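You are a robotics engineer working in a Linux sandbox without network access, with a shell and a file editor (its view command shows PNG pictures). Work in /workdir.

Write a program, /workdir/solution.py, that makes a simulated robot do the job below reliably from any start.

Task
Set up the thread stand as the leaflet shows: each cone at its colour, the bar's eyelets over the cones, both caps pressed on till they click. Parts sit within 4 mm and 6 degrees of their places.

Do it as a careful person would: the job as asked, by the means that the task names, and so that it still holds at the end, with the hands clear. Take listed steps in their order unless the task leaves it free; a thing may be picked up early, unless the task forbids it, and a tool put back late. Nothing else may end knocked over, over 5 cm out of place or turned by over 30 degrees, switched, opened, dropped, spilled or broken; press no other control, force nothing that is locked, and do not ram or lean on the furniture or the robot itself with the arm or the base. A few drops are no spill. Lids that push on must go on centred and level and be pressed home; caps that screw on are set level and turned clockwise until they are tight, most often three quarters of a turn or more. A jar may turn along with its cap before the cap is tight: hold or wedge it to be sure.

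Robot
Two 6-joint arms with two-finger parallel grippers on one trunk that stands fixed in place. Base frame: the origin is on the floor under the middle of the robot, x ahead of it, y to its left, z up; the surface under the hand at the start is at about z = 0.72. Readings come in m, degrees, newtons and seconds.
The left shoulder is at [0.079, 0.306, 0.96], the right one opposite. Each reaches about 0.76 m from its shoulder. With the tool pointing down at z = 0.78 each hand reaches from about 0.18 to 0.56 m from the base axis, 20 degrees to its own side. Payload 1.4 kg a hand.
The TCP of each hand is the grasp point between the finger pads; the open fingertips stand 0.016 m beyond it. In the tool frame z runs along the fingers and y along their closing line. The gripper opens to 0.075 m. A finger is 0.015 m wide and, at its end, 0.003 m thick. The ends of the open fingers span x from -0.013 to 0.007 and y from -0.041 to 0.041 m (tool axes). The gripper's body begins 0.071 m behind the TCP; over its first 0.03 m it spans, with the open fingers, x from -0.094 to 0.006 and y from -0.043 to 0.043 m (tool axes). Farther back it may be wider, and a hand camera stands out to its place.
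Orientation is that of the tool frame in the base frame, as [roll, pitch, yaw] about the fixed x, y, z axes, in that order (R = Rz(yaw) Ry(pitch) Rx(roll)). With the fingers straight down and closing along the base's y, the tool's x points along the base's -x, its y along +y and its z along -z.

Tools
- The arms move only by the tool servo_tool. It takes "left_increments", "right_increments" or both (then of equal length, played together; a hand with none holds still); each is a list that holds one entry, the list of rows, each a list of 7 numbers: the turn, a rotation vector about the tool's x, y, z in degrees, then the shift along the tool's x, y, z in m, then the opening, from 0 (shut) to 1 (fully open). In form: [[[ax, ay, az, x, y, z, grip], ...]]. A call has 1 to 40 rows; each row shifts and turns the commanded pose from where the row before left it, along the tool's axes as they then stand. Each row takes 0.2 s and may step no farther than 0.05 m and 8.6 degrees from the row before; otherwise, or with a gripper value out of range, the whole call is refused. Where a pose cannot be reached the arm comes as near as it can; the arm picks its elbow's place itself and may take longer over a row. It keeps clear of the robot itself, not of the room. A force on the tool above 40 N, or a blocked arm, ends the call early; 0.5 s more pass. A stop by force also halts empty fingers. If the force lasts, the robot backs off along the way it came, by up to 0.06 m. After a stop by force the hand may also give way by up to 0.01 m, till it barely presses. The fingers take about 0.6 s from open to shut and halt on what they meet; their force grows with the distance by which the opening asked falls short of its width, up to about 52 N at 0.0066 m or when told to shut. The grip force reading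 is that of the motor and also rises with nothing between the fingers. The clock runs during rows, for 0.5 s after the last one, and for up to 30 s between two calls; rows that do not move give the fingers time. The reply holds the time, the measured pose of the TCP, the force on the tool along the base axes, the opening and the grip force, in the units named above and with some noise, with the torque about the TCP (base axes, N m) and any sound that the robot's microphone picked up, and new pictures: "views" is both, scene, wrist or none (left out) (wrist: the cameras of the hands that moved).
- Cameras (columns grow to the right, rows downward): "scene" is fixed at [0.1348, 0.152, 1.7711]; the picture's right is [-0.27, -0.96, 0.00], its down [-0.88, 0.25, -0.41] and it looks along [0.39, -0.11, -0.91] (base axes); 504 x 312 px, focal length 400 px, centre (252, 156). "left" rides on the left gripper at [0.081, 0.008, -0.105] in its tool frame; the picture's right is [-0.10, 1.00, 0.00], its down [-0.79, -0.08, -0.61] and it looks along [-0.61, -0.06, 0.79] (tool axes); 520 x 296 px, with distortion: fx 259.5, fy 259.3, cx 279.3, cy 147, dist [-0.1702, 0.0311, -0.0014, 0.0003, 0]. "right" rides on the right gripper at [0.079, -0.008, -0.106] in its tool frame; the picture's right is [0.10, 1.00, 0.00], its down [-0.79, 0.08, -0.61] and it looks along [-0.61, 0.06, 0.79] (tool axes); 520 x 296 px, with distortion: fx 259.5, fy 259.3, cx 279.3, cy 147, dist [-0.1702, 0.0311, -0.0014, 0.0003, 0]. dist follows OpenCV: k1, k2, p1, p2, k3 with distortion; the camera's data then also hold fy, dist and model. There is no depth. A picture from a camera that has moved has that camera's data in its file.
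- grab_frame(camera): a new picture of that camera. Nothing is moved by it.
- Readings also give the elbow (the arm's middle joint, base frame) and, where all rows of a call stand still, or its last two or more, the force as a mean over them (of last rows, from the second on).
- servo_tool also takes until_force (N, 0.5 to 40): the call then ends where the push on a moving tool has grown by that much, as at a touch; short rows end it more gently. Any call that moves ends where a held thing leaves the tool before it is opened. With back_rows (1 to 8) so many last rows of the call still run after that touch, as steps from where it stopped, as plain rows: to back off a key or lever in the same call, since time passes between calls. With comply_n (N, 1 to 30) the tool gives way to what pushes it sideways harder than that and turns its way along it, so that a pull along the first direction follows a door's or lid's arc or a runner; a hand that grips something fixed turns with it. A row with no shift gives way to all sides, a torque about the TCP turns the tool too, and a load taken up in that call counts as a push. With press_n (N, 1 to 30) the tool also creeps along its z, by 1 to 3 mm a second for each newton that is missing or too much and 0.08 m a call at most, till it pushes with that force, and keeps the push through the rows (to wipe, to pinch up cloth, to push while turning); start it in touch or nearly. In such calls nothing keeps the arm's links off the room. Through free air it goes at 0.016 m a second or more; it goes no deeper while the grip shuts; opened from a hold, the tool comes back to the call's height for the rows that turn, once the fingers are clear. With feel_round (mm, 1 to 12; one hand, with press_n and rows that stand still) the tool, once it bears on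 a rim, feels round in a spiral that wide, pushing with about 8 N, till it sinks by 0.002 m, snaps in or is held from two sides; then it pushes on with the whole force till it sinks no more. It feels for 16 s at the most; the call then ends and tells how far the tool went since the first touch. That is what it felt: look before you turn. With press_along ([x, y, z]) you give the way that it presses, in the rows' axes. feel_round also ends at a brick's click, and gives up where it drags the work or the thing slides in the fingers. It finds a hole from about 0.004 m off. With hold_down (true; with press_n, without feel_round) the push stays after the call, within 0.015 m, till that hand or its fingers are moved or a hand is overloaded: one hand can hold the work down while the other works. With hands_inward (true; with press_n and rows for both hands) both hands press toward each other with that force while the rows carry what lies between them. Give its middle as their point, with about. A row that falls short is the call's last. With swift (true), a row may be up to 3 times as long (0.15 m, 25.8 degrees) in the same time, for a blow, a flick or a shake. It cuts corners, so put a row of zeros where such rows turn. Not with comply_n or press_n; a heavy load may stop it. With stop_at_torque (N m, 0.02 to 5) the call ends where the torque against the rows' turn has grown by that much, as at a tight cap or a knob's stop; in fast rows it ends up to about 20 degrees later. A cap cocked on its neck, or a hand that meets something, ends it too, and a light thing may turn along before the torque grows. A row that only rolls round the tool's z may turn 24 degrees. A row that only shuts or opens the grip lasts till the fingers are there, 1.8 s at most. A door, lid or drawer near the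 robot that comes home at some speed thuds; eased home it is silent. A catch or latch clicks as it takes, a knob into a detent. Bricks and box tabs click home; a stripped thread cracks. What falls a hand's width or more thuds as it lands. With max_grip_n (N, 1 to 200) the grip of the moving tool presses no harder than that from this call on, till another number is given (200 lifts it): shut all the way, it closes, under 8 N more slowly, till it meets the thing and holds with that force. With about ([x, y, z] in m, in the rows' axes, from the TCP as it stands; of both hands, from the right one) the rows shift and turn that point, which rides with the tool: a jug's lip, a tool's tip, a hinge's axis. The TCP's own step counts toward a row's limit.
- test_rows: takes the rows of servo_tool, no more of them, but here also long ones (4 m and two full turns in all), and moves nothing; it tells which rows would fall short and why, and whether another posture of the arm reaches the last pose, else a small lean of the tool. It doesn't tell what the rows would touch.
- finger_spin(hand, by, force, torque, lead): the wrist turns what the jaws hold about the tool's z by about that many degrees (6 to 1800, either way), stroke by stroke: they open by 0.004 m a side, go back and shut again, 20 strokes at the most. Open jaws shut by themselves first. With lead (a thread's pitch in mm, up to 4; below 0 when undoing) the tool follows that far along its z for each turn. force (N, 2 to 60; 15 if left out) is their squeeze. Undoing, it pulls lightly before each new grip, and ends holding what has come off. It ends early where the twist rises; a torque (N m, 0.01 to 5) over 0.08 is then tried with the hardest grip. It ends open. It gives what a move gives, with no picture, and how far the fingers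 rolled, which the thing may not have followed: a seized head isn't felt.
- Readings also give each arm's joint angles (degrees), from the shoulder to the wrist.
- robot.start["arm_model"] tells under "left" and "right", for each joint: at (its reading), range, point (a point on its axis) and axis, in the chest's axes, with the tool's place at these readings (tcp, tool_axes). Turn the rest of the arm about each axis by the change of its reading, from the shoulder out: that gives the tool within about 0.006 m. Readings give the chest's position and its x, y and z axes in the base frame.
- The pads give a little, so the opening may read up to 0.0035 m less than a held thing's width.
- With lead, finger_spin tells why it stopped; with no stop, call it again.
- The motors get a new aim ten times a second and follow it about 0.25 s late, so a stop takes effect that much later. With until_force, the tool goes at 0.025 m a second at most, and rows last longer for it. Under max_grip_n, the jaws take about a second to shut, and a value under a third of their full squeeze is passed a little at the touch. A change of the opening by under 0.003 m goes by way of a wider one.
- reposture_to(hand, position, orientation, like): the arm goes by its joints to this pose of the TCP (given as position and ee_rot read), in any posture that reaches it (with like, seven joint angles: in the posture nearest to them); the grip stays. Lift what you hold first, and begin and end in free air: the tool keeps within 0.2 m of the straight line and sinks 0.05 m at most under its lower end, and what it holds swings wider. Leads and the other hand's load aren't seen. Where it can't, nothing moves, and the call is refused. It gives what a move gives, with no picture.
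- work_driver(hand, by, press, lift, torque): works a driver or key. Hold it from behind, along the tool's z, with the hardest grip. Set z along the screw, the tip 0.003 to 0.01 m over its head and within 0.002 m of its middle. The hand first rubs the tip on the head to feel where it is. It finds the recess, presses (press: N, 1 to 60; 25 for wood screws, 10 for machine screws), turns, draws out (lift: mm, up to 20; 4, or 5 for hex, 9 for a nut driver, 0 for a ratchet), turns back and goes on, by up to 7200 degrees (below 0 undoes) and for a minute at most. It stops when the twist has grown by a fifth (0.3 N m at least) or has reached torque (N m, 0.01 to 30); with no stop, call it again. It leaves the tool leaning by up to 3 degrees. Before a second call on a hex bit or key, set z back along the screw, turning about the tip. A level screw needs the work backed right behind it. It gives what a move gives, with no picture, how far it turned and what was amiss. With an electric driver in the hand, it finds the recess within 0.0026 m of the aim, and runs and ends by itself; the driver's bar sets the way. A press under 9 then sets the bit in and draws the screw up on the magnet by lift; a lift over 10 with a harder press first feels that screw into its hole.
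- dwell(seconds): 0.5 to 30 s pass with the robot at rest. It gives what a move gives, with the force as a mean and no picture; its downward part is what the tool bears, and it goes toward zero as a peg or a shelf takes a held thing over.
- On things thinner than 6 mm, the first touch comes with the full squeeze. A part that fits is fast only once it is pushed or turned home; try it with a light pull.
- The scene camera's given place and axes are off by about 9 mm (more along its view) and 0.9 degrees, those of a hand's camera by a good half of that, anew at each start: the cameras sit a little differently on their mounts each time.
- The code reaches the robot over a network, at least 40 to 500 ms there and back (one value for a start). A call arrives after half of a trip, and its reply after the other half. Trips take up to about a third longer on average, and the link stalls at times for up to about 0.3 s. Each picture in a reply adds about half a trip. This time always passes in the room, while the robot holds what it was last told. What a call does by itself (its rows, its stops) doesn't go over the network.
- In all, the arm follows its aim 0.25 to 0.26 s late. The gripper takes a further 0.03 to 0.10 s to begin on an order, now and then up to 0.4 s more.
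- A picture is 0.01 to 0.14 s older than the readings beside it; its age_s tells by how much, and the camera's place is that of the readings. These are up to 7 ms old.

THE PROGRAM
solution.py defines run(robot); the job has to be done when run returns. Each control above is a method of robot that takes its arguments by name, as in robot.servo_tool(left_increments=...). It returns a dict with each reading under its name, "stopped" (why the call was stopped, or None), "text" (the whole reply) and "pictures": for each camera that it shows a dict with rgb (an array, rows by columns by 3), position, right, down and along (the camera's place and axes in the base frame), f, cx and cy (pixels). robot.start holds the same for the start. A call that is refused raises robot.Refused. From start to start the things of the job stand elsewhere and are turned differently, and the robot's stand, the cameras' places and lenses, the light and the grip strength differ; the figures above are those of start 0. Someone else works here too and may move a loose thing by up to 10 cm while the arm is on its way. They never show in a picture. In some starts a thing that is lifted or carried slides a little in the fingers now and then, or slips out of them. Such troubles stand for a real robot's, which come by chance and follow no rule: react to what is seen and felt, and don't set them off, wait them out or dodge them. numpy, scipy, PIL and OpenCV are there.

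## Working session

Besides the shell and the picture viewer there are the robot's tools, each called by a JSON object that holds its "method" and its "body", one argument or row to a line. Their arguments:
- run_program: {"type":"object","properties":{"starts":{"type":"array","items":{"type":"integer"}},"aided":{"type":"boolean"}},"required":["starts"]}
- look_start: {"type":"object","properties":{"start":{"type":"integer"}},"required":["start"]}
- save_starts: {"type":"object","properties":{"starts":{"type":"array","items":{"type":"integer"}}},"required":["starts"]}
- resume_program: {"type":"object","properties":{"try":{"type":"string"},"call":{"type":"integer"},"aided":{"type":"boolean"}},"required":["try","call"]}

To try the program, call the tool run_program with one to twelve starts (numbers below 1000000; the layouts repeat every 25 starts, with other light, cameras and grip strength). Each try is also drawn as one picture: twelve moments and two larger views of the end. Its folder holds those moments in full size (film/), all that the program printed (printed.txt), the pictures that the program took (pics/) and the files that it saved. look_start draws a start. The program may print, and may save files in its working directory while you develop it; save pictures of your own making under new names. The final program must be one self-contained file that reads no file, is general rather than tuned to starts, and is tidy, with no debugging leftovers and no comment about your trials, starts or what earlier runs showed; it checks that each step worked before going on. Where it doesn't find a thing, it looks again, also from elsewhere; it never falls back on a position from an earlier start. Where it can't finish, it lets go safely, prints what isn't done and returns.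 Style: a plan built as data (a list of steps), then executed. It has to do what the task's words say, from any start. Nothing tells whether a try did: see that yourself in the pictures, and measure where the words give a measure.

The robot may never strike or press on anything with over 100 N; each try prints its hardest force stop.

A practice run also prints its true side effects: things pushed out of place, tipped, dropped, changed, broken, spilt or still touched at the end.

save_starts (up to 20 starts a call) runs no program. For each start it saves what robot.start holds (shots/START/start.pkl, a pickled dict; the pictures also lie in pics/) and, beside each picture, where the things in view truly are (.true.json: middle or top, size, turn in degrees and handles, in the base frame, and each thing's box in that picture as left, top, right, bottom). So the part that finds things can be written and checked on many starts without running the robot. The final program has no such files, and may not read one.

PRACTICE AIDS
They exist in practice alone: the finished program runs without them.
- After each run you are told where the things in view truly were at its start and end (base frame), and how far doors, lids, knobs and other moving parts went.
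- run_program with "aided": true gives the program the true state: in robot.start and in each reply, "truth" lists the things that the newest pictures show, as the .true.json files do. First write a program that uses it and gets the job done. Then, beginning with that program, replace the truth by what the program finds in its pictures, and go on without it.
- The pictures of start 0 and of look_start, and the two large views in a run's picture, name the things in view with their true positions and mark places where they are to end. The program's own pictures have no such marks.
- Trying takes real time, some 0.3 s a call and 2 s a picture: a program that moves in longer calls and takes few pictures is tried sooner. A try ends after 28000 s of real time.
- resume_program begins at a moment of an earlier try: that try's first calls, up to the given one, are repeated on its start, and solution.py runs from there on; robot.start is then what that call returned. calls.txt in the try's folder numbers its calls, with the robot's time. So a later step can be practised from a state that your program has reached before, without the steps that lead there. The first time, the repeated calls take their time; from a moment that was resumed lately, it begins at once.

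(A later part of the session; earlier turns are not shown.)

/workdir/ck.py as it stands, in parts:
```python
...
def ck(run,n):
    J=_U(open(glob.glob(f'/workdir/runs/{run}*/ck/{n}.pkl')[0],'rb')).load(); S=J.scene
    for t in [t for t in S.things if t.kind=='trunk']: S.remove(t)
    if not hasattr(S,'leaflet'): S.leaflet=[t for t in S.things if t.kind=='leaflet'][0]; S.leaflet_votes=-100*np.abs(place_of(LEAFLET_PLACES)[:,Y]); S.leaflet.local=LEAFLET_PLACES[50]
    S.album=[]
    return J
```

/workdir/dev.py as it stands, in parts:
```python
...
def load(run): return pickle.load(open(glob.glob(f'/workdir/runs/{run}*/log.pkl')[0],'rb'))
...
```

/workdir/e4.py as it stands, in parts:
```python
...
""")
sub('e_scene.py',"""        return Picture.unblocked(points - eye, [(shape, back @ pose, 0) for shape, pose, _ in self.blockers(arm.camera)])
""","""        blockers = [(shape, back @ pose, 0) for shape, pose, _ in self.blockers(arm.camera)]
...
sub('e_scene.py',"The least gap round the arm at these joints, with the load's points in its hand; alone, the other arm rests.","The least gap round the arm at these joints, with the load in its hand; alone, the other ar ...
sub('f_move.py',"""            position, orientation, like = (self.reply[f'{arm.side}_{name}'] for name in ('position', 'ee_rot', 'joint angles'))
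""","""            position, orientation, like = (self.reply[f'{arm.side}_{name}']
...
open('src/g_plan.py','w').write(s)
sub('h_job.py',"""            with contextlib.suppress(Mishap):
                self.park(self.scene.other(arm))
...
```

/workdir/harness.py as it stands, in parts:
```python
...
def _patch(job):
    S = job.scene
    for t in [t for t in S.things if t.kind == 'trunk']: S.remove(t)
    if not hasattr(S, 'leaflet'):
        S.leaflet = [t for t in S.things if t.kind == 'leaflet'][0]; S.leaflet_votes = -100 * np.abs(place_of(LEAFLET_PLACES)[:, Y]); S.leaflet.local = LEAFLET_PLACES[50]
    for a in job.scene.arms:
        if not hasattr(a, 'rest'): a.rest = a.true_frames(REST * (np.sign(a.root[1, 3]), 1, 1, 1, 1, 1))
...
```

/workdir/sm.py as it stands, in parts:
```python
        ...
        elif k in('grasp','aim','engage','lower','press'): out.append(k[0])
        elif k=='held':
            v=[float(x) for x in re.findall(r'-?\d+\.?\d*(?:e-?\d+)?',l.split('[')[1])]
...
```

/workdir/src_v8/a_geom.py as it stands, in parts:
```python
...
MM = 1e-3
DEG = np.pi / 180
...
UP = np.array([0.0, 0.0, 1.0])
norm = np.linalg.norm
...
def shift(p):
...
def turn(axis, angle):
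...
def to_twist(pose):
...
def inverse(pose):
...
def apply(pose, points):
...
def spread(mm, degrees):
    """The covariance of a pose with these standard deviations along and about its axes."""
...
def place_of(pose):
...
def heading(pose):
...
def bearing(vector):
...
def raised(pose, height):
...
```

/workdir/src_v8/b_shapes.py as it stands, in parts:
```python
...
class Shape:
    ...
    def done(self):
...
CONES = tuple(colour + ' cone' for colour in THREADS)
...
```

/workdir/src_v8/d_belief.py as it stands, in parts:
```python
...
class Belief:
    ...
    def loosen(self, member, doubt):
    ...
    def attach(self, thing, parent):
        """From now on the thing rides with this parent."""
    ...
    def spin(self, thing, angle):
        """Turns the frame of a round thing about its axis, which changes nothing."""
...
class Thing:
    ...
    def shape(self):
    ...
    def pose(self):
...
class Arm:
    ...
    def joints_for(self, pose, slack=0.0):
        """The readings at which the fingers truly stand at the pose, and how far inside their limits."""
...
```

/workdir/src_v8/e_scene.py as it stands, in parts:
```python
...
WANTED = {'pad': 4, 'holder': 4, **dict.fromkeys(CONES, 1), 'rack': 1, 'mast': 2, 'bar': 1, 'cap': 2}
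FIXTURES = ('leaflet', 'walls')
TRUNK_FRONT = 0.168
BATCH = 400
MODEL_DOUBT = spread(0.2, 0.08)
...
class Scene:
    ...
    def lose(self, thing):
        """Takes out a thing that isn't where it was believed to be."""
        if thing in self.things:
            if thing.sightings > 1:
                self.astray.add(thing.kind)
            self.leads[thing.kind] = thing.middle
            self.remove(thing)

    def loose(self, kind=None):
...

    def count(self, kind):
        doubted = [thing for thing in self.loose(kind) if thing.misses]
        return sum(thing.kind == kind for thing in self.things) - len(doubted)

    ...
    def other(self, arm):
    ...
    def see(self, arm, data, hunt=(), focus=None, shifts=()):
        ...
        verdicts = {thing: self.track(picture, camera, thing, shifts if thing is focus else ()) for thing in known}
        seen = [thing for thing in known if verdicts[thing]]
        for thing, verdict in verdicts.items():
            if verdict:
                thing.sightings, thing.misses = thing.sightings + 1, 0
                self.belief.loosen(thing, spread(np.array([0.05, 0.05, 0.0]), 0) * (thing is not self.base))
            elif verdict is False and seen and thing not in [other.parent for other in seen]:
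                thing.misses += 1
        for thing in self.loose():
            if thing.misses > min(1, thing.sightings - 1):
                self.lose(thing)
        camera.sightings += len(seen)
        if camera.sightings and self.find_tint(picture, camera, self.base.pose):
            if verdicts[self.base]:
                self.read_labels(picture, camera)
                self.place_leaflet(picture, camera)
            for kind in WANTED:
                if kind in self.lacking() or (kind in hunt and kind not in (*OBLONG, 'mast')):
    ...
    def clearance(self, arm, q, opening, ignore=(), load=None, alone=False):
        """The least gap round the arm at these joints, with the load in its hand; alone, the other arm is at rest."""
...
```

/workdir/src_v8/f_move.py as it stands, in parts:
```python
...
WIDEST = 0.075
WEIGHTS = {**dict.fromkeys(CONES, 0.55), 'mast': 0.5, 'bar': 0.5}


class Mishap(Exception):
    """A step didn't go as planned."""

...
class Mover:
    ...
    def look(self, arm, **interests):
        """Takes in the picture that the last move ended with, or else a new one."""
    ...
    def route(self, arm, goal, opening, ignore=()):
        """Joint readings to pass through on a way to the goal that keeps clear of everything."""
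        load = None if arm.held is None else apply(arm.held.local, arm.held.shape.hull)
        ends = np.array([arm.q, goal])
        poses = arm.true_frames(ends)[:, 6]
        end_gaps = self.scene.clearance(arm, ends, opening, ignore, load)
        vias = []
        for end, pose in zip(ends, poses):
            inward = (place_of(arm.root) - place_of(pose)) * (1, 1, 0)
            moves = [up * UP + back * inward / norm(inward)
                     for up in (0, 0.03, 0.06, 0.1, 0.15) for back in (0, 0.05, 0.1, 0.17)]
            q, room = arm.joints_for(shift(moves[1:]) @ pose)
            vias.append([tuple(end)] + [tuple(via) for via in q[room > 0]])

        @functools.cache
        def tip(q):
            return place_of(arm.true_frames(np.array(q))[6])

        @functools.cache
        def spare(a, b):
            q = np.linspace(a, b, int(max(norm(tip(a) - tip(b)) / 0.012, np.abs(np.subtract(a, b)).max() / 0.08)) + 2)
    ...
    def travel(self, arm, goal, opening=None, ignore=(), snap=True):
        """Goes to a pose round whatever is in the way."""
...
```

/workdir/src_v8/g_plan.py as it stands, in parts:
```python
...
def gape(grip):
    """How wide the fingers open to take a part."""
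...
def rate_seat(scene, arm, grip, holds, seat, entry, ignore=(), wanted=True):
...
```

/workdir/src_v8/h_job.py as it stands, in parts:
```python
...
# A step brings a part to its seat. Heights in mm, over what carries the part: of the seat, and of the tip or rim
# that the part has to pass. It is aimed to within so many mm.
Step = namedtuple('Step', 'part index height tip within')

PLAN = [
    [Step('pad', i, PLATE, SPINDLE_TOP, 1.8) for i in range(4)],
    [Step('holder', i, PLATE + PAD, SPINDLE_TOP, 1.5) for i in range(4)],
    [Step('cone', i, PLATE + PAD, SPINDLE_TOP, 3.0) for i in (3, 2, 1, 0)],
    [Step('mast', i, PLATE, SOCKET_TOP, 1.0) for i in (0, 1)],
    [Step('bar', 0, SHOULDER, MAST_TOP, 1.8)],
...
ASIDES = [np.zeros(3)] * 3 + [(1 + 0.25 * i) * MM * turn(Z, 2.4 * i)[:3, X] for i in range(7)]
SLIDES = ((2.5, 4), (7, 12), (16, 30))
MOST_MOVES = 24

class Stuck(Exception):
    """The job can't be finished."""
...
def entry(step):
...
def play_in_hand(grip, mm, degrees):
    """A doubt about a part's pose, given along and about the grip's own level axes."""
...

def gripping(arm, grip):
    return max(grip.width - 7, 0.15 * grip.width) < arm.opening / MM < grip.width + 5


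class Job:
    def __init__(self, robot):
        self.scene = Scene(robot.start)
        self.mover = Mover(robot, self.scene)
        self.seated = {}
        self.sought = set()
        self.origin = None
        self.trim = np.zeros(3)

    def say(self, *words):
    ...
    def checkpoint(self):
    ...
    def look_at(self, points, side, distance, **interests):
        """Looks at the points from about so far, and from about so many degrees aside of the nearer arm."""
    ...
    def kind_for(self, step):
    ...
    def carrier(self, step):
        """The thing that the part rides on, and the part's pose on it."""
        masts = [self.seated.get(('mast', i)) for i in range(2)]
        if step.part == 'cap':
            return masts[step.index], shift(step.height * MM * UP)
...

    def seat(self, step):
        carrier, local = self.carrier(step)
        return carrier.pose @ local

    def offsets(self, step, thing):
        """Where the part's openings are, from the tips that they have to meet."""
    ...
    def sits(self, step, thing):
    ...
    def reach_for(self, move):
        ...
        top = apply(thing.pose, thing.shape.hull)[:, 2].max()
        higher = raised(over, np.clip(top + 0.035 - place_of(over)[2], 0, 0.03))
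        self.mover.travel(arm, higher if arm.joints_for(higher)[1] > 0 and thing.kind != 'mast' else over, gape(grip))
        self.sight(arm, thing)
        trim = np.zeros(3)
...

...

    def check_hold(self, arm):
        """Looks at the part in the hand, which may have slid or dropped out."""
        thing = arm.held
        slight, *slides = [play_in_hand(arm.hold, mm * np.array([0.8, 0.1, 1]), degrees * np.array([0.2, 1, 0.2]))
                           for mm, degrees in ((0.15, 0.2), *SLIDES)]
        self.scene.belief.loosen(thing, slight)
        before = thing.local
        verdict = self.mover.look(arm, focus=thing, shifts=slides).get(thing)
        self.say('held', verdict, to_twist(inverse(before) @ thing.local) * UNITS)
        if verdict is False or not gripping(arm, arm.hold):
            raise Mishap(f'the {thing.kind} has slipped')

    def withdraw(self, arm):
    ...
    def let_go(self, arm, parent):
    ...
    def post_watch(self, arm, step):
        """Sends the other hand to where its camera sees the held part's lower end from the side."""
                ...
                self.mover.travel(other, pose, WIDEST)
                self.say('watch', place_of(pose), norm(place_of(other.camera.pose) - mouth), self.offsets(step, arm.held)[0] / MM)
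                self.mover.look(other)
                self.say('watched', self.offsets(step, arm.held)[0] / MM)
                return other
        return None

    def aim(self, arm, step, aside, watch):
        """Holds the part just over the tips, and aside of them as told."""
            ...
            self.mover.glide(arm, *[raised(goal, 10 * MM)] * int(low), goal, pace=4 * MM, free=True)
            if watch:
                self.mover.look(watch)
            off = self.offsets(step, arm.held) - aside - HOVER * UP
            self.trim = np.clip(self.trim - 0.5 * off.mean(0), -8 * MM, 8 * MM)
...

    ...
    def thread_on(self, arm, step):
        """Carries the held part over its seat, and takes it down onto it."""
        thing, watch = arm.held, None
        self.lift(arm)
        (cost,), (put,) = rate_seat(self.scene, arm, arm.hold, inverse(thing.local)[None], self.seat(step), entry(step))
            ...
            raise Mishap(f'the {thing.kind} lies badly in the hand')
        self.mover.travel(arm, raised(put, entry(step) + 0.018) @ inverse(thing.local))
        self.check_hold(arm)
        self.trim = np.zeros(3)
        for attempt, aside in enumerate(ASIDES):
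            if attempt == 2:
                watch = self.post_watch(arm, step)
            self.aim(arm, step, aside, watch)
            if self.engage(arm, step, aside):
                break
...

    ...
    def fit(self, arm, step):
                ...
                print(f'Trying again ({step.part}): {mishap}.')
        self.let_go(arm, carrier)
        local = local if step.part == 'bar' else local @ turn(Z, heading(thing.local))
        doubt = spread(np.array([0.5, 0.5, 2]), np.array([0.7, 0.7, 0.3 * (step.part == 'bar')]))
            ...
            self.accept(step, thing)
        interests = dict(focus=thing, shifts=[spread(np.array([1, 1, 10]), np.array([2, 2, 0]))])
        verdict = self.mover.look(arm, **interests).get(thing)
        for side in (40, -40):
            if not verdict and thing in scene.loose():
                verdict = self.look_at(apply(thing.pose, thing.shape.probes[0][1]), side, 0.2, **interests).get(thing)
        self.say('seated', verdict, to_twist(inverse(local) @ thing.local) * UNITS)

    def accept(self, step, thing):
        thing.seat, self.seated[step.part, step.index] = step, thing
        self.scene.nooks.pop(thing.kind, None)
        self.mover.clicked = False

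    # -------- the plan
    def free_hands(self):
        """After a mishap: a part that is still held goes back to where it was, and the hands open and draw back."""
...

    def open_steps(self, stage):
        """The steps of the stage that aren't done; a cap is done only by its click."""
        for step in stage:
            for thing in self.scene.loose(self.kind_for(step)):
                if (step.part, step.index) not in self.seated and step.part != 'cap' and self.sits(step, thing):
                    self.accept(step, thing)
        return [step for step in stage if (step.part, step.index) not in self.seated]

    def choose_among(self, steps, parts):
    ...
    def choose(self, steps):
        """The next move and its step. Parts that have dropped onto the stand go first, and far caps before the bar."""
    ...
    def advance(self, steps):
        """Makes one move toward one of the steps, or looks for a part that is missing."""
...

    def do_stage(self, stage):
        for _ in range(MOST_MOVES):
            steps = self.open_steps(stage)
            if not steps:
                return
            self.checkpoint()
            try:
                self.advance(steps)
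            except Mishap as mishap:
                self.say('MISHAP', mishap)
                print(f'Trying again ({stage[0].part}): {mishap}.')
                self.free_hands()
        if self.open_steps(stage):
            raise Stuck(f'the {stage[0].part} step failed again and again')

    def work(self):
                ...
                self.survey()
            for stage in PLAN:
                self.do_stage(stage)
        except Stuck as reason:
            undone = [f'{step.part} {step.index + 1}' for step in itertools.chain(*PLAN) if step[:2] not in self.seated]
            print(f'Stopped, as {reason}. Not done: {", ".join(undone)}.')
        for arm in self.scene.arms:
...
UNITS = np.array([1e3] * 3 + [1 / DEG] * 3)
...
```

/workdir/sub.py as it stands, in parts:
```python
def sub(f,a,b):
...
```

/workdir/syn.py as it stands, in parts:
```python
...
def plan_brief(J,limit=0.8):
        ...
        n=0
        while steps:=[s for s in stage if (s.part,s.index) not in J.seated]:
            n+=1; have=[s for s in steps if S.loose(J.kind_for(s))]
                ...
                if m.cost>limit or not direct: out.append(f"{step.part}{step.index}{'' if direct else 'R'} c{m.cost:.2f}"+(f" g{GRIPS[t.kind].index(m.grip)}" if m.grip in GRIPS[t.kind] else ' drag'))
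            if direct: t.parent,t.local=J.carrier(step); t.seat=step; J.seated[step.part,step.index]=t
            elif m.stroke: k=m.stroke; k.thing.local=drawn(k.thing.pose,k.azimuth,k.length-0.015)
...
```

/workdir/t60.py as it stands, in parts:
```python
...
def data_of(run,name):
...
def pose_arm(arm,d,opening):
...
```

View /workdir/v/a.png

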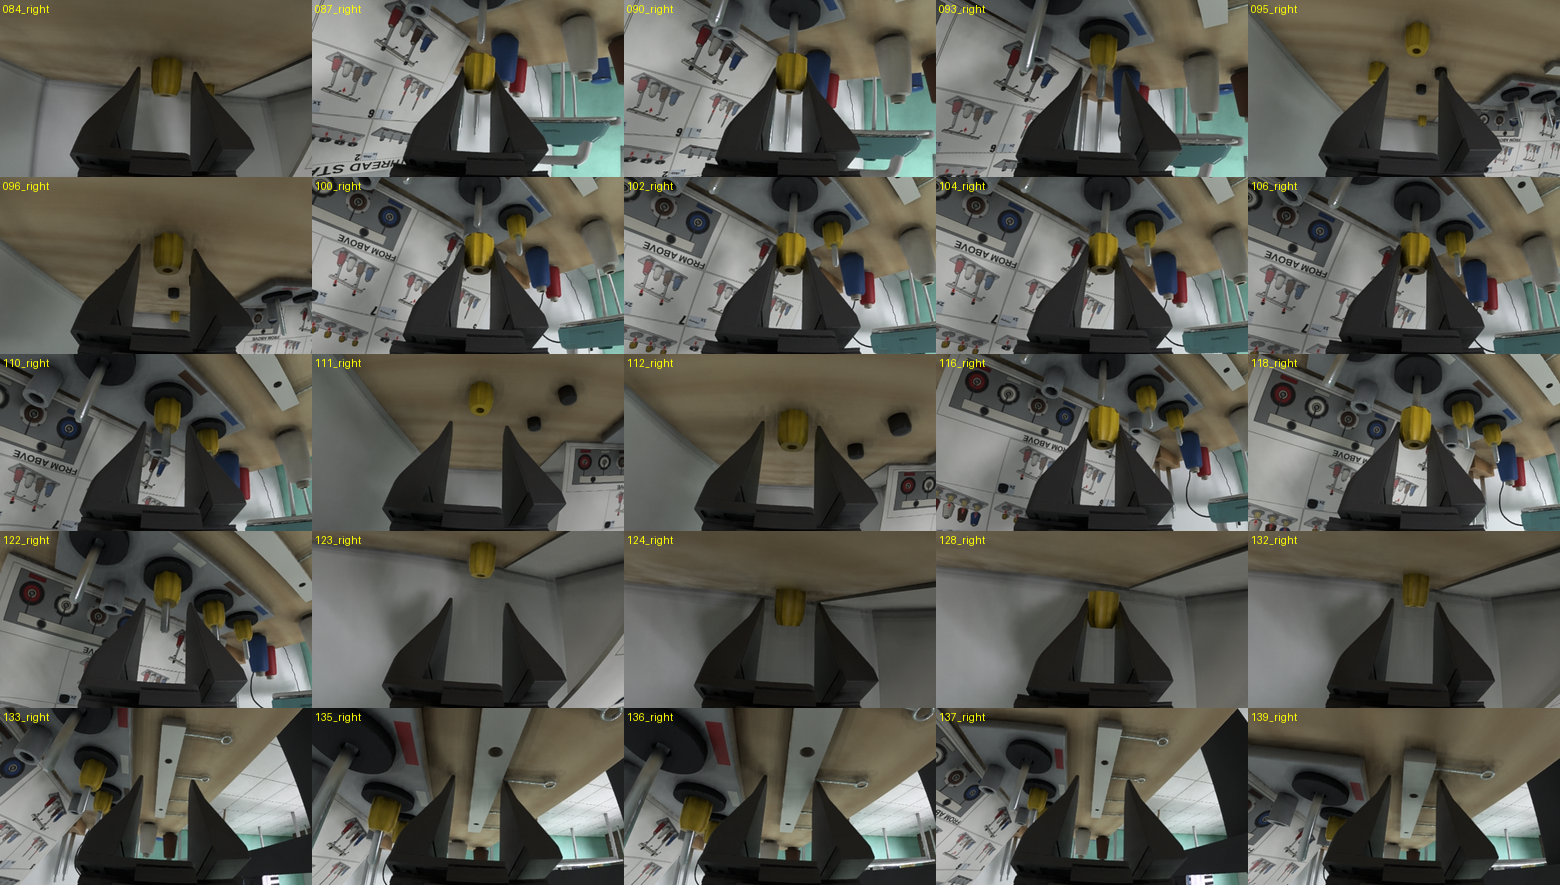

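```bash
cd /workdir; cat > t67.py <<'E'
__name__='x'
exec(open('t60.py').read())
log=load('030_start82'); st=log[0][2]
J=ck('030_start82',97); S=J.scene; arm=S.arms[0]
steps=J.open_steps(PLAN[1]); m,step=J.choose(steps); print(m.cost,m.grip,np.arccos(-m.hold[2,2])/DEG)
t=m.thing
pose_arm(arm,data_of('029_start82','124_right'),0.026); print('at grasp',place_of(arm.pose),arm.q/DEG,'thing',place_of(t.pose), 'tilt',np.arccos(-arm.pose[2,2])/DEG)
S.belief.spin(t,bearing(arm.pose[:3,2])-heading(t.pose))
S.belief.attach(t,arm); arm.held=t; arm.hold=m.grip; print(apply(inverse(t.local),np.array(m.grip.tool)*MM)/MM)
pose_arm(arm,data_of('029_start82','128_right'),0.026); print('lifted',place_of(arm.pose),arm.q/DEG,'thing',place_of(t.pose))
(cost,),(put,)=rate_seat(S,arm,arm.hold,inverse(t.local)[None],J.seat(step),entry(step)); print(cost)
goal=raised(put,entry(step)+0.018)@inverse(t.local); q,room=arm.joints_for(goal); print(q/DEG,room/DEG)
load_=apply(t.local,t.shape.hull)
print('end gaps',S.clearance(arm,np.array([arm.q,q]),0.026,(),load_)/MM)
try: print(np.array(J.mover.route(arm,q,0.026))/DEG)
except Mishap as e: print(e)
inward=(place_of(arm.root)-place_of(arm.pose))*(1,1,0)
for up in (0,0.03,0.06,0.1,0.15):
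    for back in (0,0.05,0.1,0.17):
        v,room=arm.joints_for(shift(up*UP+back*inward/norm(inward))@arm.pose)
        print(up,back,'room %.0f'%(room/DEG),(S.clearance(arm,np.linspace(arm.q,v,8),0.026,(),load_)/MM).round(0))
E
python t67.py
```

```text
0.6357462923905657 Grip(point=(0, 0, 17), tool=(0, 0, 9), width=27, leeway=(3.5, 2.5), azimuth=None, force=30, cost=0, spare=20) 50.0
at grasp [ 0.73 -0.23  0.74] [ 4.15 78.05 33.02 15.37 -7.26 -4.49] thing [ 0.74 -0.23  0.72] tilt 52.60226755537246
[-0.8   3.27 15.91]
lifted [ 0.73 -0.23  0.76] [ 3.68 75.82 32.78 18.01 -7.57 -4.55] thing [ 0.74 -0.24  0.74]
0.07992845260380495
[ 25.75  25.79 107.88  -7.5    1.18   2.36] 44.11815181031445
end gaps [11.22 18.  ]
[[  3.49  45.16  79.17   2.39  -7.72  -4.68]
 [ 25.75  25.79 107.88  -7.5    1.18   2.36]]
0 0 room 19 [11. 11. 11. 11. 11. 11. 11. 11.]
0 0.05 room 47 [11.  9.  8.  8.  8.  8.  9. 10.]
0 0.1 room 57 [11.  8.  8.  8. 10.  7.  9. 18.]
0 0.17 room 49 [11.  8.  8.  7.  6. 17. 18. 17.]
0.03 0 room 19 [11. 10.  9.  8.  7.  7.  6.  6.]
0.03 0.05 room 47 [11.  8.  7.  8.  7.  9. 15. 18.]
0.03 0.1 room 61 [11.  8.  8.  8. 17. 18. 18. 18.]
0.03 0.17 room 50 [11.  8.  8. 18. 18. 18. 18. 18.]
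0.06 0 room 17 [11.  9.  7.  6.  6.  6.  6.  5.]
0.06 0.05 room 46 [11.  8.  7.  7.  8. 16. 18. 18.]
0.06 0.1 room 65 [11.  7.  7. 11. 18. 18. 18. 18.]
0.06 0.17 room 51 [11.  8.  9. 18. 18. 18. 18. 18.]
0.1 0 room 13 [11.  8.  6.  6.  5.  5.  8. 15.]
0.1 0.05 room 43 [11.  7.  7.  7. 16. 18. 18. 18.]
0.1 0.1 room 63 [11.  7.  7. 18. 18. 18. 18. 18.]
0.1 0.17 room 53 [11.  8. 13. 18. 18. 18. 18. 18.]
0.15 0 room -1 [11.  7.  6.  5.  5. 13. 18. 18.]
0.15 0.05 room 37 [11.  7.  6. 12. 18. 18. 18. 18.]
0.15 0.1 room 58 [11.  7.  8. 18. 18. 18. 18. 18.]
0.15 0.17 room 58 [11.  7. 18. 18. 18. 18. 18. 18.]
```

```bash
cd /workdir; cat sub.py; grep -h "seated" runs/01[4-9]*/out.txt runs/02[0-46-8]*/out.txt runs/030*/out.txt | grep -v "seated True" | head
cat > e5.py <<'E'
from sub import sub
# --- route
sub('f_move.py',"""WEIGHTS = {**dict.fromkeys(CONES, 0.55), 'mast': 0.5, 'bar': 0.5}
""","""WEIGHTS = {**dict.fromkeys(CONES, 0.55), 'mast': 0.5, 'bar': 0.5}
# Places that a route may lead by, from either of its ends: so far toward the shoulder, aside and up.
DETOURS = np.array([(back, 0, up) for up in (0, 0.03, 0.06, 0.1, 0.15) for back in (0, 0.05, 0.1, 0.17) if back or up]
                   + [(back, aside, back / 2) for back in (0.03, 0.1) for aside in (-0.04, 0.04)])
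""")
sub('f_move.py',"""            inward = (place_of(arm.root) - place_of(pose)) * (1, 1, 0)
            moves = [up * UP + back * inward / norm(inward)
                     for up in (0, 0.03, 0.06, 0.1, 0.15) for back in (0, 0.05, 0.1, 0.17)]
            q, room = arm.joints_for(shift(moves[1:]) @ pose)
""","""            inward = turn(Z, bearing(place_of(arm.root) - place_of(pose)))
            q, room = arm.joints_for(shift(apply(inward, DETOURS)) @ pose)
""")
# --- scene
sub('e_scene.py',"""FIXTURES = ('leaflet', 'walls')
""","""FIXTURES = ('leaflet', 'walls')
TOPPLING = ('mast', 'bar')  # kinds that may still fall when they have been seated
""")
sub('e_scene.py',"""            self.leads[thing.kind] = thing.middle
""","""            if thing.seat:
                self.nooks[thing.kind] = [(thing.parent, thing.local)]
            self.leads[thing.kind] = thing.middle
""")
sub('e_scene.py',"""    def count(self, kind):
""","""    def seated(self):
        \"\"\"The thing that sits at its place, for each step that is done.\"\"\"
        return {thing.seat[:2]: thing for thing in self.things if thing.seat}

    def count(self, kind):
""")
sub('e_scene.py',"""        for thing in self.loose():
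            if thing.misses > min""","""        for thing in self.loose() + [thing for thing in self.seated().values() if thing.kind in TOPPLING]:
            if thing.misses > min""")
# --- job
sub('h_job.py',"""# that the part has to pass. It is aimed to within so many mm.
Step = namedtuple('Step', 'part index height tip within')
""","""# that the part has to pass. It is aimed to within so many mm. A watched part, whose lower end is far from the
# fingers, is seen from the side by the other hand's camera from the first attempt on.
Step = namedtuple('Step', 'part index height tip within watched', defaults=[False])
""")
sub('h_job.py',"SOCKET_TOP, 1.0) for","SOCKET_TOP, 1.0, watched=True) for")
sub('h_job.py',"SLIDES = ((2.5, 4), (7, 12), (16, 30))\n","SLIDES = ((2.5, 4), (7, 10), (18, 3))  # in mm and degrees, how a part may have shifted in the fingers\nMISFITS = [spread(np.array([mm, mm, 10]), np.array([degrees, degrees, 0])) for mm, degrees in ((1, 2), (12, 6))]\n")
sub('h_job.py',"""def gripping(arm, grip):""","""def slide(grip, mm, degrees):
    \"\"\"The doubt about a part that may have slid along the pads.\"\"\"
    return play_in_hand(grip, mm * np.array([0.8, 0.1, 1]), degrees * np.array([0.2, 1, 0.2]))


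def higher(arm, pose, height):
    \"\"\"The pose raised by this much, if the arm reaches there.\"\"\"
    return raised(pose, height) if arm.joints_for(raised(pose, height))[1] > 0 else pose


def gripping(arm, grip):""")
sub('h_job.py',"""        self.seated = {}
        self.sought = set()
        self.origin = None
""","""        self.sought = set()
        self.origin = self.watch = None
""")
sub('h_job.py',"""        masts = [self.seated.get(('mast', i)) for i in range(2)]
""","""        masts = [self.scene.seated().get(('mast', i)) for i in range(2)]
        if step.part in ('bar', 'cap') and None in masts:
            raise Mishap('a mast is missing')
""")
sub('h_job.py',"""        higher = raised(over, np.clip(top + 0.035 - place_of(over)[2], 0, 0.03))
        self.mover.travel(arm, higher if arm.joints_for(higher)[1] > 0 and thing.kind != 'mast' else over, gape(grip))
""","""        height = 0 if thing.kind == 'mast' else np.clip(top + 0.035 - place_of(over)[2], 0, 0.03)
        self.mover.travel(arm, higher(arm, over, height), gape(grip))
""")
sub('h_job.py',"""    def check_hold(self, arm):
        \"\"\"Looks at the part in the hand, which may have slid or dropped out.\"\"\"
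        thing = arm.held
        slight, *slides = [play_in_hand(arm.hold, mm * np.array([0.8, 0.1, 1]), degrees * np.array([0.2, 1, 0.2]))
                           for mm, degrees in ((0.15, 0.2), *SLIDES)]
        self.scene.belief.loosen(thing, slight)
        before = thing.local
        verdict = self.mover.look(arm, focus=thing, shifts=slides).get(thing)
        self.say('held', verdict, to_twist(inverse(before) @ thing.local) * UNITS)
        if verdict is False or not gripping(arm, arm.hold):
            raise Mishap(f'the {thing.kind} has slipped')
""","""    def glance(self, eye, arm):
        \"\"\"Looks with either hand's camera at the part that the arm holds.\"\"\"
        before = arm.held.local
        verdicts = self.mover.look(eye, focus=arm.held, shifts=[slide(arm.hold, *size) for size in SLIDES])
        self.say('held' if eye is arm else 'watched', verdicts.get(arm.held), to_twist(inverse(before) @ arm.held.local) * UNITS)
        return verdicts.get(arm.held)

    def check_hold(self, arm):
        \"\"\"Looks at the part in the hand, which may have slid or dropped out.\"\"\"
        self.scene.belief.loosen(arm.held, slide(arm.hold, 0.15, 0.2))
        if self.glance(arm, arm) is False or not gripping(arm, arm.hold):
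            raise Mishap(f'the {arm.held.kind} has slipped')
        if self.watch:
            self.glance(self.watch, arm)
""")
sub('h_job.py',"""                self.say('watch', place_of(pose), norm(place_of(other.camera.pose) - mouth), self.offsets(step, arm.held)[0] / MM)
                self.mover.look(other)
                self.say('watched', self.offsets(step, arm.held)[0] / MM)
                return other
        return None

    def aim(self, arm, step, aside, watch):""","""                self.say('watch', place_of(pose), norm(place_of(other.camera.pose) - mouth), self.offsets(step, arm.held)[0] / MM)
                self.glance(other, arm)
                self.watch = other

    def aim(self, arm, step, aside):""")
sub('h_job.py',"""            if watch:
                self.mover.look(watch)
""","""            if self.watch:
                self.glance(self.watch, arm)
""")
sub('h_job.py',"""        thing, watch = arm.held, None
""","""        thing = arm.held
""")
sub('h_job.py',"""        self.mover.travel(arm, raised(put, entry(step) + 0.018) @ inverse(thing.local))
""","""        over = raised(put, entry(step) + 0.018) @ inverse(thing.local)
        self.mover.travel(arm, higher(arm, over, 0.022 * step.watched))
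""")
sub('h_job.py',"""            if attempt == 2:
                watch = self.post_watch(arm, step)
            self.aim(arm, step, aside, watch)
""","""            if attempt == (0 if step.watched else 2):
                self.post_watch(arm, step)
            self.aim(arm, step, aside)
""")
sub('h_job.py',"""        interests = dict(focus=thing, shifts=[spread(np.array([1, 1, 10]), np.array([2, 2, 0]))])
        verdict = self.mover.look(arm, **interests).get(thing)
        for side in (40, -40):
            if not verdict and thing in scene.loose():
                verdict = self.look_at(apply(thing.pose, thing.shape.probes[0][1]), side, 0.2, **interests).get(thing)
        self.say('seated', verdict, to_twist(inverse(local) @ thing.local) * UNITS)

    def accept(self, step, thing):
        thing.seat, self.seated[step.part, step.index] = step, thing
""","""        self.inspect(arm, thing)
        self.say('seated', True, to_twist(inverse(local) @ thing.local) * UNITS)

    def inspect(self, arm, thing):
        \"\"\"Looks how a part stands that has been let go, also from elsewhere if there is any doubt.\"\"\"
        interests = dict(focus=thing, shifts=MISFITS)
        verdicts = [self.mover.look(eye, **interests).get(thing) for eye in (arm, self.watch) if eye]
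        self.say('inspect', verdicts)
        seen = True in verdicts and False not in verdicts
        for side in (40, -40):
            if not seen and thing in self.scene.loose():
                seen = self.look_at(apply(thing.pose, thing.shape.probes[0][1]), side, 0.2, **interests).get(thing)
        if not seen and thing.seat is None:
            self.scene.lose(thing)
            raise Mishap(f'the {thing.kind} is not seen at its seat')

    def accept(self, step, thing):
        thing.seat = step
""")
sub('h_job.py',"""    def open_steps(self, stage):
        \"\"\"The steps of the stage that aren't done; a cap is done only by its click.\"\"\"
        for step in stage:
            for thing in self.scene.loose(self.kind_for(step)):
                if (step.part, step.index) not in self.seated and step.part != 'cap' and self.sits(step, thing):
                    self.accept(step, thing)
        return [step for step in stage if (step.part, step.index) not in self.seated]
""","""    def undone(self, steps):
        return [step for step in steps if step[:2] not in self.scene.seated()]

    def open_steps(self):
        \"\"\"The steps that are left of the first unfinished stage; a cap is done only by its click.\"\"\"
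        for stage in PLAN:
            for step in self.undone(stage):
                for thing in self.scene.loose(self.kind_for(step)):
                    if step.part != 'cap' and self.sits(step, thing):
                        self.accept(step, thing)
                        break
            if self.undone(stage):
                return self.undone(stage)
        return []
""")
sub('h_job.py',"""    def do_stage(self, stage):
        for _ in range(MOST_MOVES):
            steps = self.open_steps(stage)
            if not steps:
                return
            self.checkpoint()
            try:
                self.advance(steps)
            except Mishap as mishap:
                self.say('MISHAP', mishap)
                print(f'Trying again ({stage[0].part}): {mishap}.')
                self.free_hands()
        if self.open_steps(stage):
            raise Stuck(f'the {stage[0].part} step failed again and again')
""","""    def assemble(self):
        moves = Counter()
        while steps := self.open_steps():
            part = steps[0].part
            moves[part] += 1
            if moves[part] > MOST_MOVES:
                raise Stuck(f'the {part} step failed again and again')
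            self.checkpoint()
            try:
                self.advance(steps)
            except Mishap as mishap:
                self.say('MISHAP', mishap)
                print(f'Trying again ({part}): {mishap}.')
                self.free_hands()
""")
sub('h_job.py',"""            for stage in PLAN:
                self.do_stage(stage)
        except Stuck as reason:
            undone = [f'{step.part} {step.index + 1}' for step in itertools.chain(*PLAN) if step[:2] not in self.seated]
""","""            self.assemble()
        except Stuck as reason:
            undone = [f'{step.part} {step.index + 1}' for step in self.undone(itertools.chain(*PLAN))]
""")
sub('h_job.py',"""        self.mover.clicked = False
        if move.stroke:""","""        self.mover.clicked, self.watch = False, None
        if move.stroke:""")
E
python e5.py; sed -n 1,25p src/a_geom.py
```

```text
def sub(f,a,b):
    s=open('/workdir/src/'+f).read(); assert s.count(a)==1,(f,a,s.count(a)); open('/workdir/src/'+f,'w').write(s.replace(a,b))
"""Sets up the thread stand with two arms, by eye and by touch.

One Kalman filter holds the places of all things and the errors of both arms; it is fed by
fitting the outlines of the things to the hand cameras' pictures. The plan is a list of steps,
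each of which brings one part to its seat and looks whether it sits there.
"""
import contextlib
import functools
import itertools
from collections import namedtuple

import cv2
import numpy as np
from scipy.spatial.transform import Rotation

MM = 1e-3
DEG = np.pi / 180
TABLE = 0.72
X, Y, Z = 0, 1, 2
UP = np.array([0.0, 0.0, 1.0])
norm = np.linalg.norm


# ---------------------------------------------------------------- poses (4 x 4, also in stacks)
```

```bash
cd /workdir; cat > e6.py <<'E'
from sub import sub
sub('a_geom.py',"from collections import namedtuple","from collections import Counter, namedtuple")
sub('h_job.py',"""        carrier, local = self.carrier(step)
        scene.nooks[thing.kind] = [(carrier, local)]
""","""        scene.nooks[thing.kind] = [self.carrier(step)]
""")
sub('h_job.py',"""        self.let_go(arm, carrier)
        local =""","""        carrier, local = self.carrier(step)
        self.let_go(arm, carrier)
        local =""")
E
python e6.py
sed -i 's/J\.seated\[step\.part,step\.index\]=t/pass/; s/(s.part,s.index) not in J.seated/(s.part,s.index) not in S.seated()/' syn.py t51.py
sed -i "s/^    S = job.scene$/    S = job.scene; job.watch = None/" harness.py
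sed -i "s/S.album=\[\]/J.watch=None/" ck.py
sed -i "s/steps=J.open_steps(PLAN\[1\])/steps=J.open_steps()/" t67.py
sed -i "s/before = thing\\\\.local/before = (thing|arm.held)\\\\.local/" build.py; grep -n "before" build.py
python - <<'E'
import re
s=open('/workdir/sm.py').read()
s=s.replace("elif k=='held':","elif k=='watch': out.append('W')\n        elif k=='inspect': out.append('' if 'False' not in l and 'None' not in l else ' {'+l+'} ')\n        elif k in('held','watched'):")
open('/workdir/sm.py','w').write(s)
E
python t67.py | sed -n 1,12p; python build.py final; python build.py; python syn.py 0 7 9 2>&1 | tail
```

```text
8:    s=re.sub(r'^ *(self\.(say|checkpoint|note)\(.*|before = (thing|arm.held)\.local)\n','',s,flags=re.M)
0.6357462923905657 Grip(point=(0, 0, 17), tool=(0, 0, 9), width=27, leeway=(3.5, 2.5), azimuth=None, force=30, cost=0, spare=20) 50.0
at grasp [ 0.73 -0.23  0.74] [ 4.15 78.05 33.02 15.37 -7.26 -4.49] thing [ 0.74 -0.23  0.72] tilt 52.60226755537246
[-0.8   3.27 15.91]
lifted [ 0.73 -0.23  0.76] [ 3.68 75.82 32.78 18.01 -7.57 -4.55] thing [ 0.74 -0.24  0.74]
0.07992845260380495
[ 25.75  25.79 107.88  -7.5    1.18   2.36] 44.11815181031445
end gaps [11.22 18.  ]
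[[ -0.58  65.62  50.11  11.36 -10.88  -7.28]
 [ 17.79  -0.66 127.2   -0.1   -5.07  -2.58]
 [ 25.75  25.79 107.88  -7.5    1.18   2.36]]
0 0 room 19 [11. 11. 11. 11. 11. 11. 11. 11.]
0 0.05 room 47 [11.  9.  8.  8.  8.  8.  9. 10.]
used once: ['run']
long: []
7 ['cap'] 
9 ['cap'] holder3R c-0.44 drag
```

{"method": "run_program", "body": {
  "starts": [134,113,124,132,116,119]
}}

```text
start 134: the program ran to its end; ended at 1063 s after 266 calls; force stops 0; side effects: none; picture: runs/031_start134/film.png
truly, at the start (base frame, m): cone pad middle [0.535, -0.139, 0.724], turned -65.0 degrees; cone holder middle [0.486, -0.331, 0.735], turned -167.0 degrees; thread cone middle [0.436, 0.327, 0.767], turned 113.0 degrees; cone pad middle [0.543, -0.399, 0.724], turned -49.0 degrees; cone holder middle [0.79, -0.354, 0.735], turned -28.0 degrees; thread cone middle [0.458, 0.432, 0.767], turned 102.0 degrees; cone pad middle [0.708, -0.249, 0.724], turned 44.0 degrees; cone holder middle [0.456, -0.141, 0.735], turned -168.0 degrees; thread cone middle [0.457, 0.245, 0.767], turned 115.0 degrees; cone pad middle [0.455, -0.253, 0.724], turned 3.0 degrees; cone holder middle [0.465, -0.394, 0.735], turned 22.0 degrees; thread cone middle [0.635, 0.387, 0.767], turned -130.0 degrees; mast middle [0.759, 0.42, 0.817], turned -25.0 degrees; mast middle [0.729, 0.355, 0.817], turned -25.0 degrees; guide bar middle [0.444, 0.07, 0.726], turned -90.0 degrees; mast cap middle [0.394, -0.354, 0.728], turned 66.0 degrees
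truly, at the end (base frame, m): cone pad middle [0.556, 0.182, 0.738], turned -27.0 degrees; thread cone middle [0.557, 0.183, 0.789], turned 95.0 degrees; cone pad middle [0.558, -0.042, 0.738], turned 50.0 degrees; thread cone middle [0.557, 0.106, 0.789], turned 62.0 degrees; cone pad middle [0.557, 0.033, 0.738], turned 61.0 degrees; thread cone middle [0.558, 0.032, 0.789], turned 94.0 degrees; cone pad middle [0.557, 0.108, 0.738], turned 24.0 degrees; thread cone middle [0.558, -0.042, 0.789], turned -174.0 degrees; mast middle [0.613, -0.005, 0.827], turned -65.0 degrees; mast middle [0.613, 0.145, 0.827], turned -47.0 degrees; guide bar middle [0.588, 0.071, 0.905], turned -90.0 degrees; mast cap middle [0.613, 0.145, 0.92], turned 135.0 degrees; mast cap middle [0.613, -0.005, 0.92], turned -77.0 degrees; iron middle [0.524, 0.619, 0.936], turned 0.0 degrees

start 113: the program ran to its end; ended at 962 s after 284 calls; force stops 0; side effects: none; picture: runs/031_start113/film.png
truly, at the start (base frame, m): cone pad middle [0.542, -0.227, 0.724], turned -6.0 degrees; cone holder middle [0.445, -0.313, 0.735], turned -15.0 degrees; thread cone middle [0.549, 0.332, 0.767], turned 54.0 degrees; cone pad middle [0.467, -0.386, 0.724], turned -122.0 degrees; cone holder middle [0.459, -0.159, 0.735], turned -57.0 degrees; thread cone middle [0.426, 0.374, 0.767], turned 22.0 degrees; cone pad middle [0.682, -0.266, 0.724], turned -34.0 degrees; cone holder middle [0.611, -0.206, 0.735], turned 112.0 degrees; thread cone middle [0.462, 0.21, 0.767], turned 16.0 degrees; cone pad middle [0.546, -0.139, 0.724], turned -24.0 degrees; cone holder middle [0.748, -0.197, 0.735], turned 100.0 degrees; thread cone middle [0.54, 0.418, 0.767],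 turned -35.0 degrees; mast middle [0.663, 0.43, 0.817], turned -8.0 degrees; mast middle [0.653, 0.358, 0.817], turned -8.0 degrees; guide bar middle [0.437, 0.029, 0.726], turned 95.0 degrees; mast cap middle [0.38, -0.37, 0.728], turned 83.0 degrees
truly, at the end (base frame, m): cone pad middle [0.556, 0.032, 0.738], turned 27.0 degrees; thread cone middle [0.558, 0.181, 0.789], turned 35.0 degrees; cone pad middle [0.558, -0.042, 0.738], turned -49.0 degrees; thread cone middle [0.557, 0.106, 0.789], turned -11.0 degrees; cone pad middle [0.557, 0.108, 0.738], turned 19.0 degrees; thread cone middle [0.558, 0.034, 0.789], turned 1.0 degrees; cone pad middle [0.557, 0.182, 0.738], turned 38.0 degrees; thread cone middle [0.558, -0.043, 0.789], turned -68.0 degrees; mast middle [0.613, -0.005, 0.827], turned -52.0 degrees; mast middle [0.613, 0.145, 0.827], turned -30.0 degrees; guide bar middle [0.588, 0.07, 0.905], turned -90.0 degrees; mast cap middle [0.613, 0.145, 0.92], turned 147.0 degrees; mast cap middle [0.613, -0.005, 0.92], turned 108.0 degrees; iron heat dial middle [0.539, 0.62, 0.94], turned to 0.0 degrees (shut 0.0, open 270.0); iron middle [0.524, 0.619, 0.936], turned 0.0 degrees; mast block middle [0.658, 0.394, 0.738], turned -98.0 degrees
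truly, parts that move: iron heat dial turns from 0 (shut) to 270 (open) degrees: 0 at the start, 0 to 0 on the way, 0 at the end

start 124: the program ran to its end; ended at 871 s after 234 calls; force stops 0; side effects: none; picture: runs/031_start124/film.png
truly, at the start (base frame, m): cone pad middle [0.376, -0.311, 0.724], turned 141.0 degrees; cone holder middle [0.452, -0.309, 0.735], turned -81.0 degrees; thread cone middle [0.507, 0.209, 0.767], turned 72.0 degrees; cone pad middle [0.603, -0.313, 0.724], turned 46.0 degrees; cone holder middle [0.387, -0.444, 0.735], turned -138.0 degrees; thread cone middle [0.388, 0.282, 0.767], turned 69.0 degrees; cone pad middle [0.419, -0.222, 0.724], turned -7.0 degrees; cone holder middle [0.524, -0.481, 0.735], turned 110.0 degrees; thread cone middle [0.426, 0.198, 0.767], turned 35.0 degrees; cone pad middle [0.708, -0.465, 0.724], turned -8.0 degrees; cone holder middle [0.697, -0.302, 0.735], turned 5.0 degrees; thread cone middle [0.501, 0.324, 0.767], turned 11.0 degrees; mast middle [0.601, 0.313, 0.817], turned 16.0 degrees; mast middle [0.621, 0.243, 0.817], turned 16.0 degrees; guide bar middle [0.396, -0.039, 0.726], turned 95.0 degrees; mast cap middle [0.468, -0.362, 0.728], turned 148.0 degrees
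truly, at the end (base frame, m): cone pad middle [0.507, 0.008, 0.738], turned 178.0 degrees; thread cone middle [0.506, 0.083, 0.789], turned 57.0 degrees; cone pad middle [0.507, -0.068, 0.738], turned 75.0 degrees; thread cone middle [0.507, 0.008, 0.789], turned 38.0 degrees; cone pad middle [0.507, 0.082, 0.738], turned 21.0 degrees; thread cone middle [0.507, -0.069, 0.789], turned 11.0 degrees; cone pad middle [0.506, -0.142, 0.738], turned 24.0 degrees; thread cone middle [0.506, -0.143, 0.789], turned -39.0 degrees; mast middle [0.563, -0.105, 0.827], turned -28.0 degrees; mast middle [0.563, 0.045, 0.827], turned -4.0 degrees; guide bar middle [0.538, -0.03, 0.905], turned -90.0 degrees; mast cap middle [0.563, 0.045, 0.92], turned -168.0 degrees; mast cap middle [0.563, -0.105, 0.92], turned -90.0 degrees; iron heat dial middle [0.489, 0.52, 0.94], turned to 0.0 degrees (shut 0.0, open 270.0); iron middle [0.474, 0.519, 0.936], turned 0.0 degrees; mast block middle [0.609, 0.277, 0.738], turned -75.0 degrees
truly, parts that move: iron heat dial turns from 0 (shut) to 270 (open) degrees: 0 at the start, 0 to 0 on the way, 0 at the end

start 132: the program ran to its end; ended at 896 s after 239 calls; force stops 0; side effects: none; picture: runs/031_start132/film.png
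truly, at the start (base frame, m): cone pad middle [0.547, -0.334, 0.724], turned -106.0 degrees; cone holder middle [0.486, -0.344, 0.735], turned 1.0 degrees; thread cone middle [0.542, 0.261, 0.767], turned -87.0 degrees; cone pad middle [0.421, -0.175, 0.724], turned -2.0 degrees; cone holder middle [0.746, -0.235, 0.735], turned 117.0 degrees; thread cone middle [0.34, 0.344, 0.767], turned -34.0 degrees; cone pad middle [0.53, -0.178, 0.724], turned -13.0 degrees; cone holder middle [0.677, -0.292, 0.735], turned 18.0 degrees; thread cone middle [0.419, 0.258, 0.767], turned -129.0 degrees; cone pad middle [0.668, -0.364, 0.724], turned -72.0 degrees; cone holder middle [0.406, -0.292, 0.735], turned 18.0 degrees; thread cone middle [0.556, 0.361, 0.767], turned 154.0 degrees; mast middle [0.659, 0.353, 0.817], turned -6.0 degrees; mast middle [0.652, 0.281, 0.817], turned -6.0 degrees; guide bar middle [0.389, 0.038, 0.726], turned -84.0 degrees; mast cap middle [0.481, -0.245, 0.728], turned -48.0 degrees
truly, at the end (base frame, m): cone pad middle [0.507, 0.057, 0.738], turned -63.0 degrees; thread cone middle [0.507, 0.132, 0.789], turned -105.0 degrees; cone pad middle [0.508, -0.018, 0.738], turned 11.0 degrees; thread cone middle [0.508, 0.056, 0.789], turned -69.0 degrees; cone pad middle [0.506, -0.092, 0.738], turned -4.0 degrees; thread cone middle [0.507, -0.019, 0.789], turned -158.0 degrees; cone pad middle [0.506, 0.132, 0.738], turned -6.0 degrees; thread cone middle [0.508, -0.093, 0.789], turned 103.0 degrees; mast middle [0.563, 0.095, 0.827], turned -35.0 degrees; mast middle [0.563, -0.055, 0.827], turned -41.0 degrees; guide bar middle [0.538, 0.02, 0.905], turned -90.0 degrees; mast cap middle [0.563, -0.055, 0.92], turned -29.0 degrees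; mast cap middle [0.563, 0.095, 0.92], turned -147.0 degrees; iron middle [0.474, 0.569, 0.936], turned 0.0 degrees; mast block middle [0.655, 0.317, 0.738], turned -96.0 degrees

start 116: the program ran to its end; ended at 861 s after 226 calls; force stops 0; side effects: none; picture: runs/031_start116/film.png
truly, at the start (base frame, m): cone pad middle [0.456, -0.275, 0.724], turned -51.0 degrees; cone holder middle [0.554, -0.187, 0.735], turned -115.0 degrees; thread cone middle [0.5, 0.228, 0.767], turned 176.0 degrees; cone pad middle [0.621, -0.281, 0.724], turned -41.0 degrees; cone holder middle [0.703, -0.352, 0.735], turned -171.0 degrees; thread cone middle [0.394, 0.361, 0.767], turned -51.0 degrees; cone pad middle [0.374, -0.245, 0.724], turned 75.0 degrees; cone holder middle [0.599, -0.42, 0.735], turned -130.0 degrees; thread cone middle [0.421, 0.27, 0.767], turned 48.0 degrees; cone pad middle [0.372, -0.379, 0.724], turned 5.0 degrees; cone holder middle [0.676, -0.21, 0.735], turned 123.0 degrees; thread cone middle [0.505, 0.354, 0.767], turned -23.0 degrees; mast middle [0.662, 0.372, 0.817], turned -9.0 degrees; mast middle [0.652, 0.301, 0.817], turned -9.0 degrees; guide bar middle [0.379, 0.036, 0.726], turned 96.0 degrees; mast cap middle [0.371, -0.437, 0.728], turned 64.0 degrees
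truly, at the end (base frame, m): cone pad middle [0.508, 0.133, 0.738], turned -2.0 degrees; thread cone middle [0.506, 0.132, 0.789], turned 165.0 degrees; cone pad middle [0.507, -0.092, 0.738], turned -17.0 degrees; thread cone middle [0.507, 0.056, 0.789], turned -90.0 degrees; cone pad middle [0.507, -0.017, 0.738], turned 100.0 degrees; thread cone middle [0.507, -0.018, 0.789], turned 17.0 degrees; cone pad middle [0.506, 0.058, 0.738], turned 59.0 degrees; thread cone middle [0.507, -0.093, 0.789], turned -80.0 degrees; mast middle [0.563, -0.055, 0.827], turned -51.0 degrees; mast middle [0.563, 0.095, 0.827], turned -31.0 degrees; guide bar middle [0.538, 0.019, 0.905], turned -90.0 degrees; mast cap middle [0.563, -0.055, 0.92], turned 142.0 degrees; mast cap middle [0.563, 0.095, 0.92], turned -154.0 degrees; iron heat dial middle [0.489, 0.57, 0.94], turned to 0.0 degrees (shut 0.0, open 270.0); iron middle [0.474, 0.569, 0.936], turned 0.0 degrees; mast block middle [0.656, 0.337, 0.738], turned -98.0 degrees
truly, parts that move: iron heat dial turns from 0 (shut) to 270 (open) degrees: 0 at the start, 0 to 0 on the way, 0 at the end

start 119: the program ran to its end; ended at 831 s after 240 calls; force stops 0; side effects: none; picture: runs/031_start119/film.png
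truly, at the start (base frame, m): cone pad middle [0.434, -0.179, 0.724], turned 31.0 degrees; cone holder middle [0.552, -0.493, 0.735], turned -120.0 degrees; thread cone middle [0.56, 0.184, 0.767], turned -150.0 degrees; cone pad middle [0.556, -0.361, 0.724], turned 159.0 degrees; cone holder middle [0.547, -0.252, 0.735], turned 133.0 degrees; thread cone middle [0.455, 0.27, 0.767], turned -177.0 degrees; cone pad middle [0.75, -0.3, 0.724], turned 11.0 degrees; cone holder middle [0.444, -0.334, 0.735], turned -172.0 degrees; thread cone middle [0.469, 0.193, 0.767], turned -71.0 degrees; cone pad middle [0.661, -0.419, 0.724], turned -18.0 degrees; cone holder middle [0.397, -0.465, 0.735], turned -125.0 degrees; thread cone middle [0.59, 0.268, 0.767], turned -131.0 degrees; mast middle [0.716, 0.31, 0.817], turned 22.0 degrees; mast middle [0.743, 0.243, 0.817], turned 22.0 degrees; guide bar middle [0.43, 0.011, 0.726], turned 79.0 degrees; mast cap middle [0.433, -0.256, 0.728], turned -44.0 degrees
truly, at the end (base frame, m): cone pad middle [0.556, 0.083, 0.738], turned 66.0 degrees; thread cone middle [0.557, 0.083, 0.789], turned -161.0 degrees; cone pad middle [0.556, 0.008, 0.738], turned -154.0 degrees; thread cone middle [0.557, 0.007, 0.789], turned 156.0 degrees; cone pad middle [0.558, -0.142, 0.738], turned 19.0 degrees; thread cone middle [0.557, -0.067, 0.789], turned -101.0 degrees; cone pad middle [0.556, -0.068, 0.738], turned 20.0 degrees; thread cone middle [0.557, -0.142, 0.789], turned -142.0 degrees; mast middle [0.613, 0.045, 0.827], turned -5.0 degrees; mast middle [0.613, -0.105, 0.827], turned -10.0 degrees; guide bar middle [0.588, -0.03, 0.905], turned -90.0 degrees; mast cap middle [0.613, -0.105, 0.92], turned -32.0 degrees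; mast cap middle [0.613, 0.045, 0.92], turned -69.0 degrees; iron heat dial middle [0.539, 0.52, 0.94], turned to 0.0 degrees (shut 0.0, open 270.0); iron middle [0.524, 0.519, 0.936], turned 0.0 degrees
truly, parts that move: iron heat dial turns from 0 (shut) to 270 (open) degrees: 0 at the start, 0 to 0 on the way, 0 at the end
```

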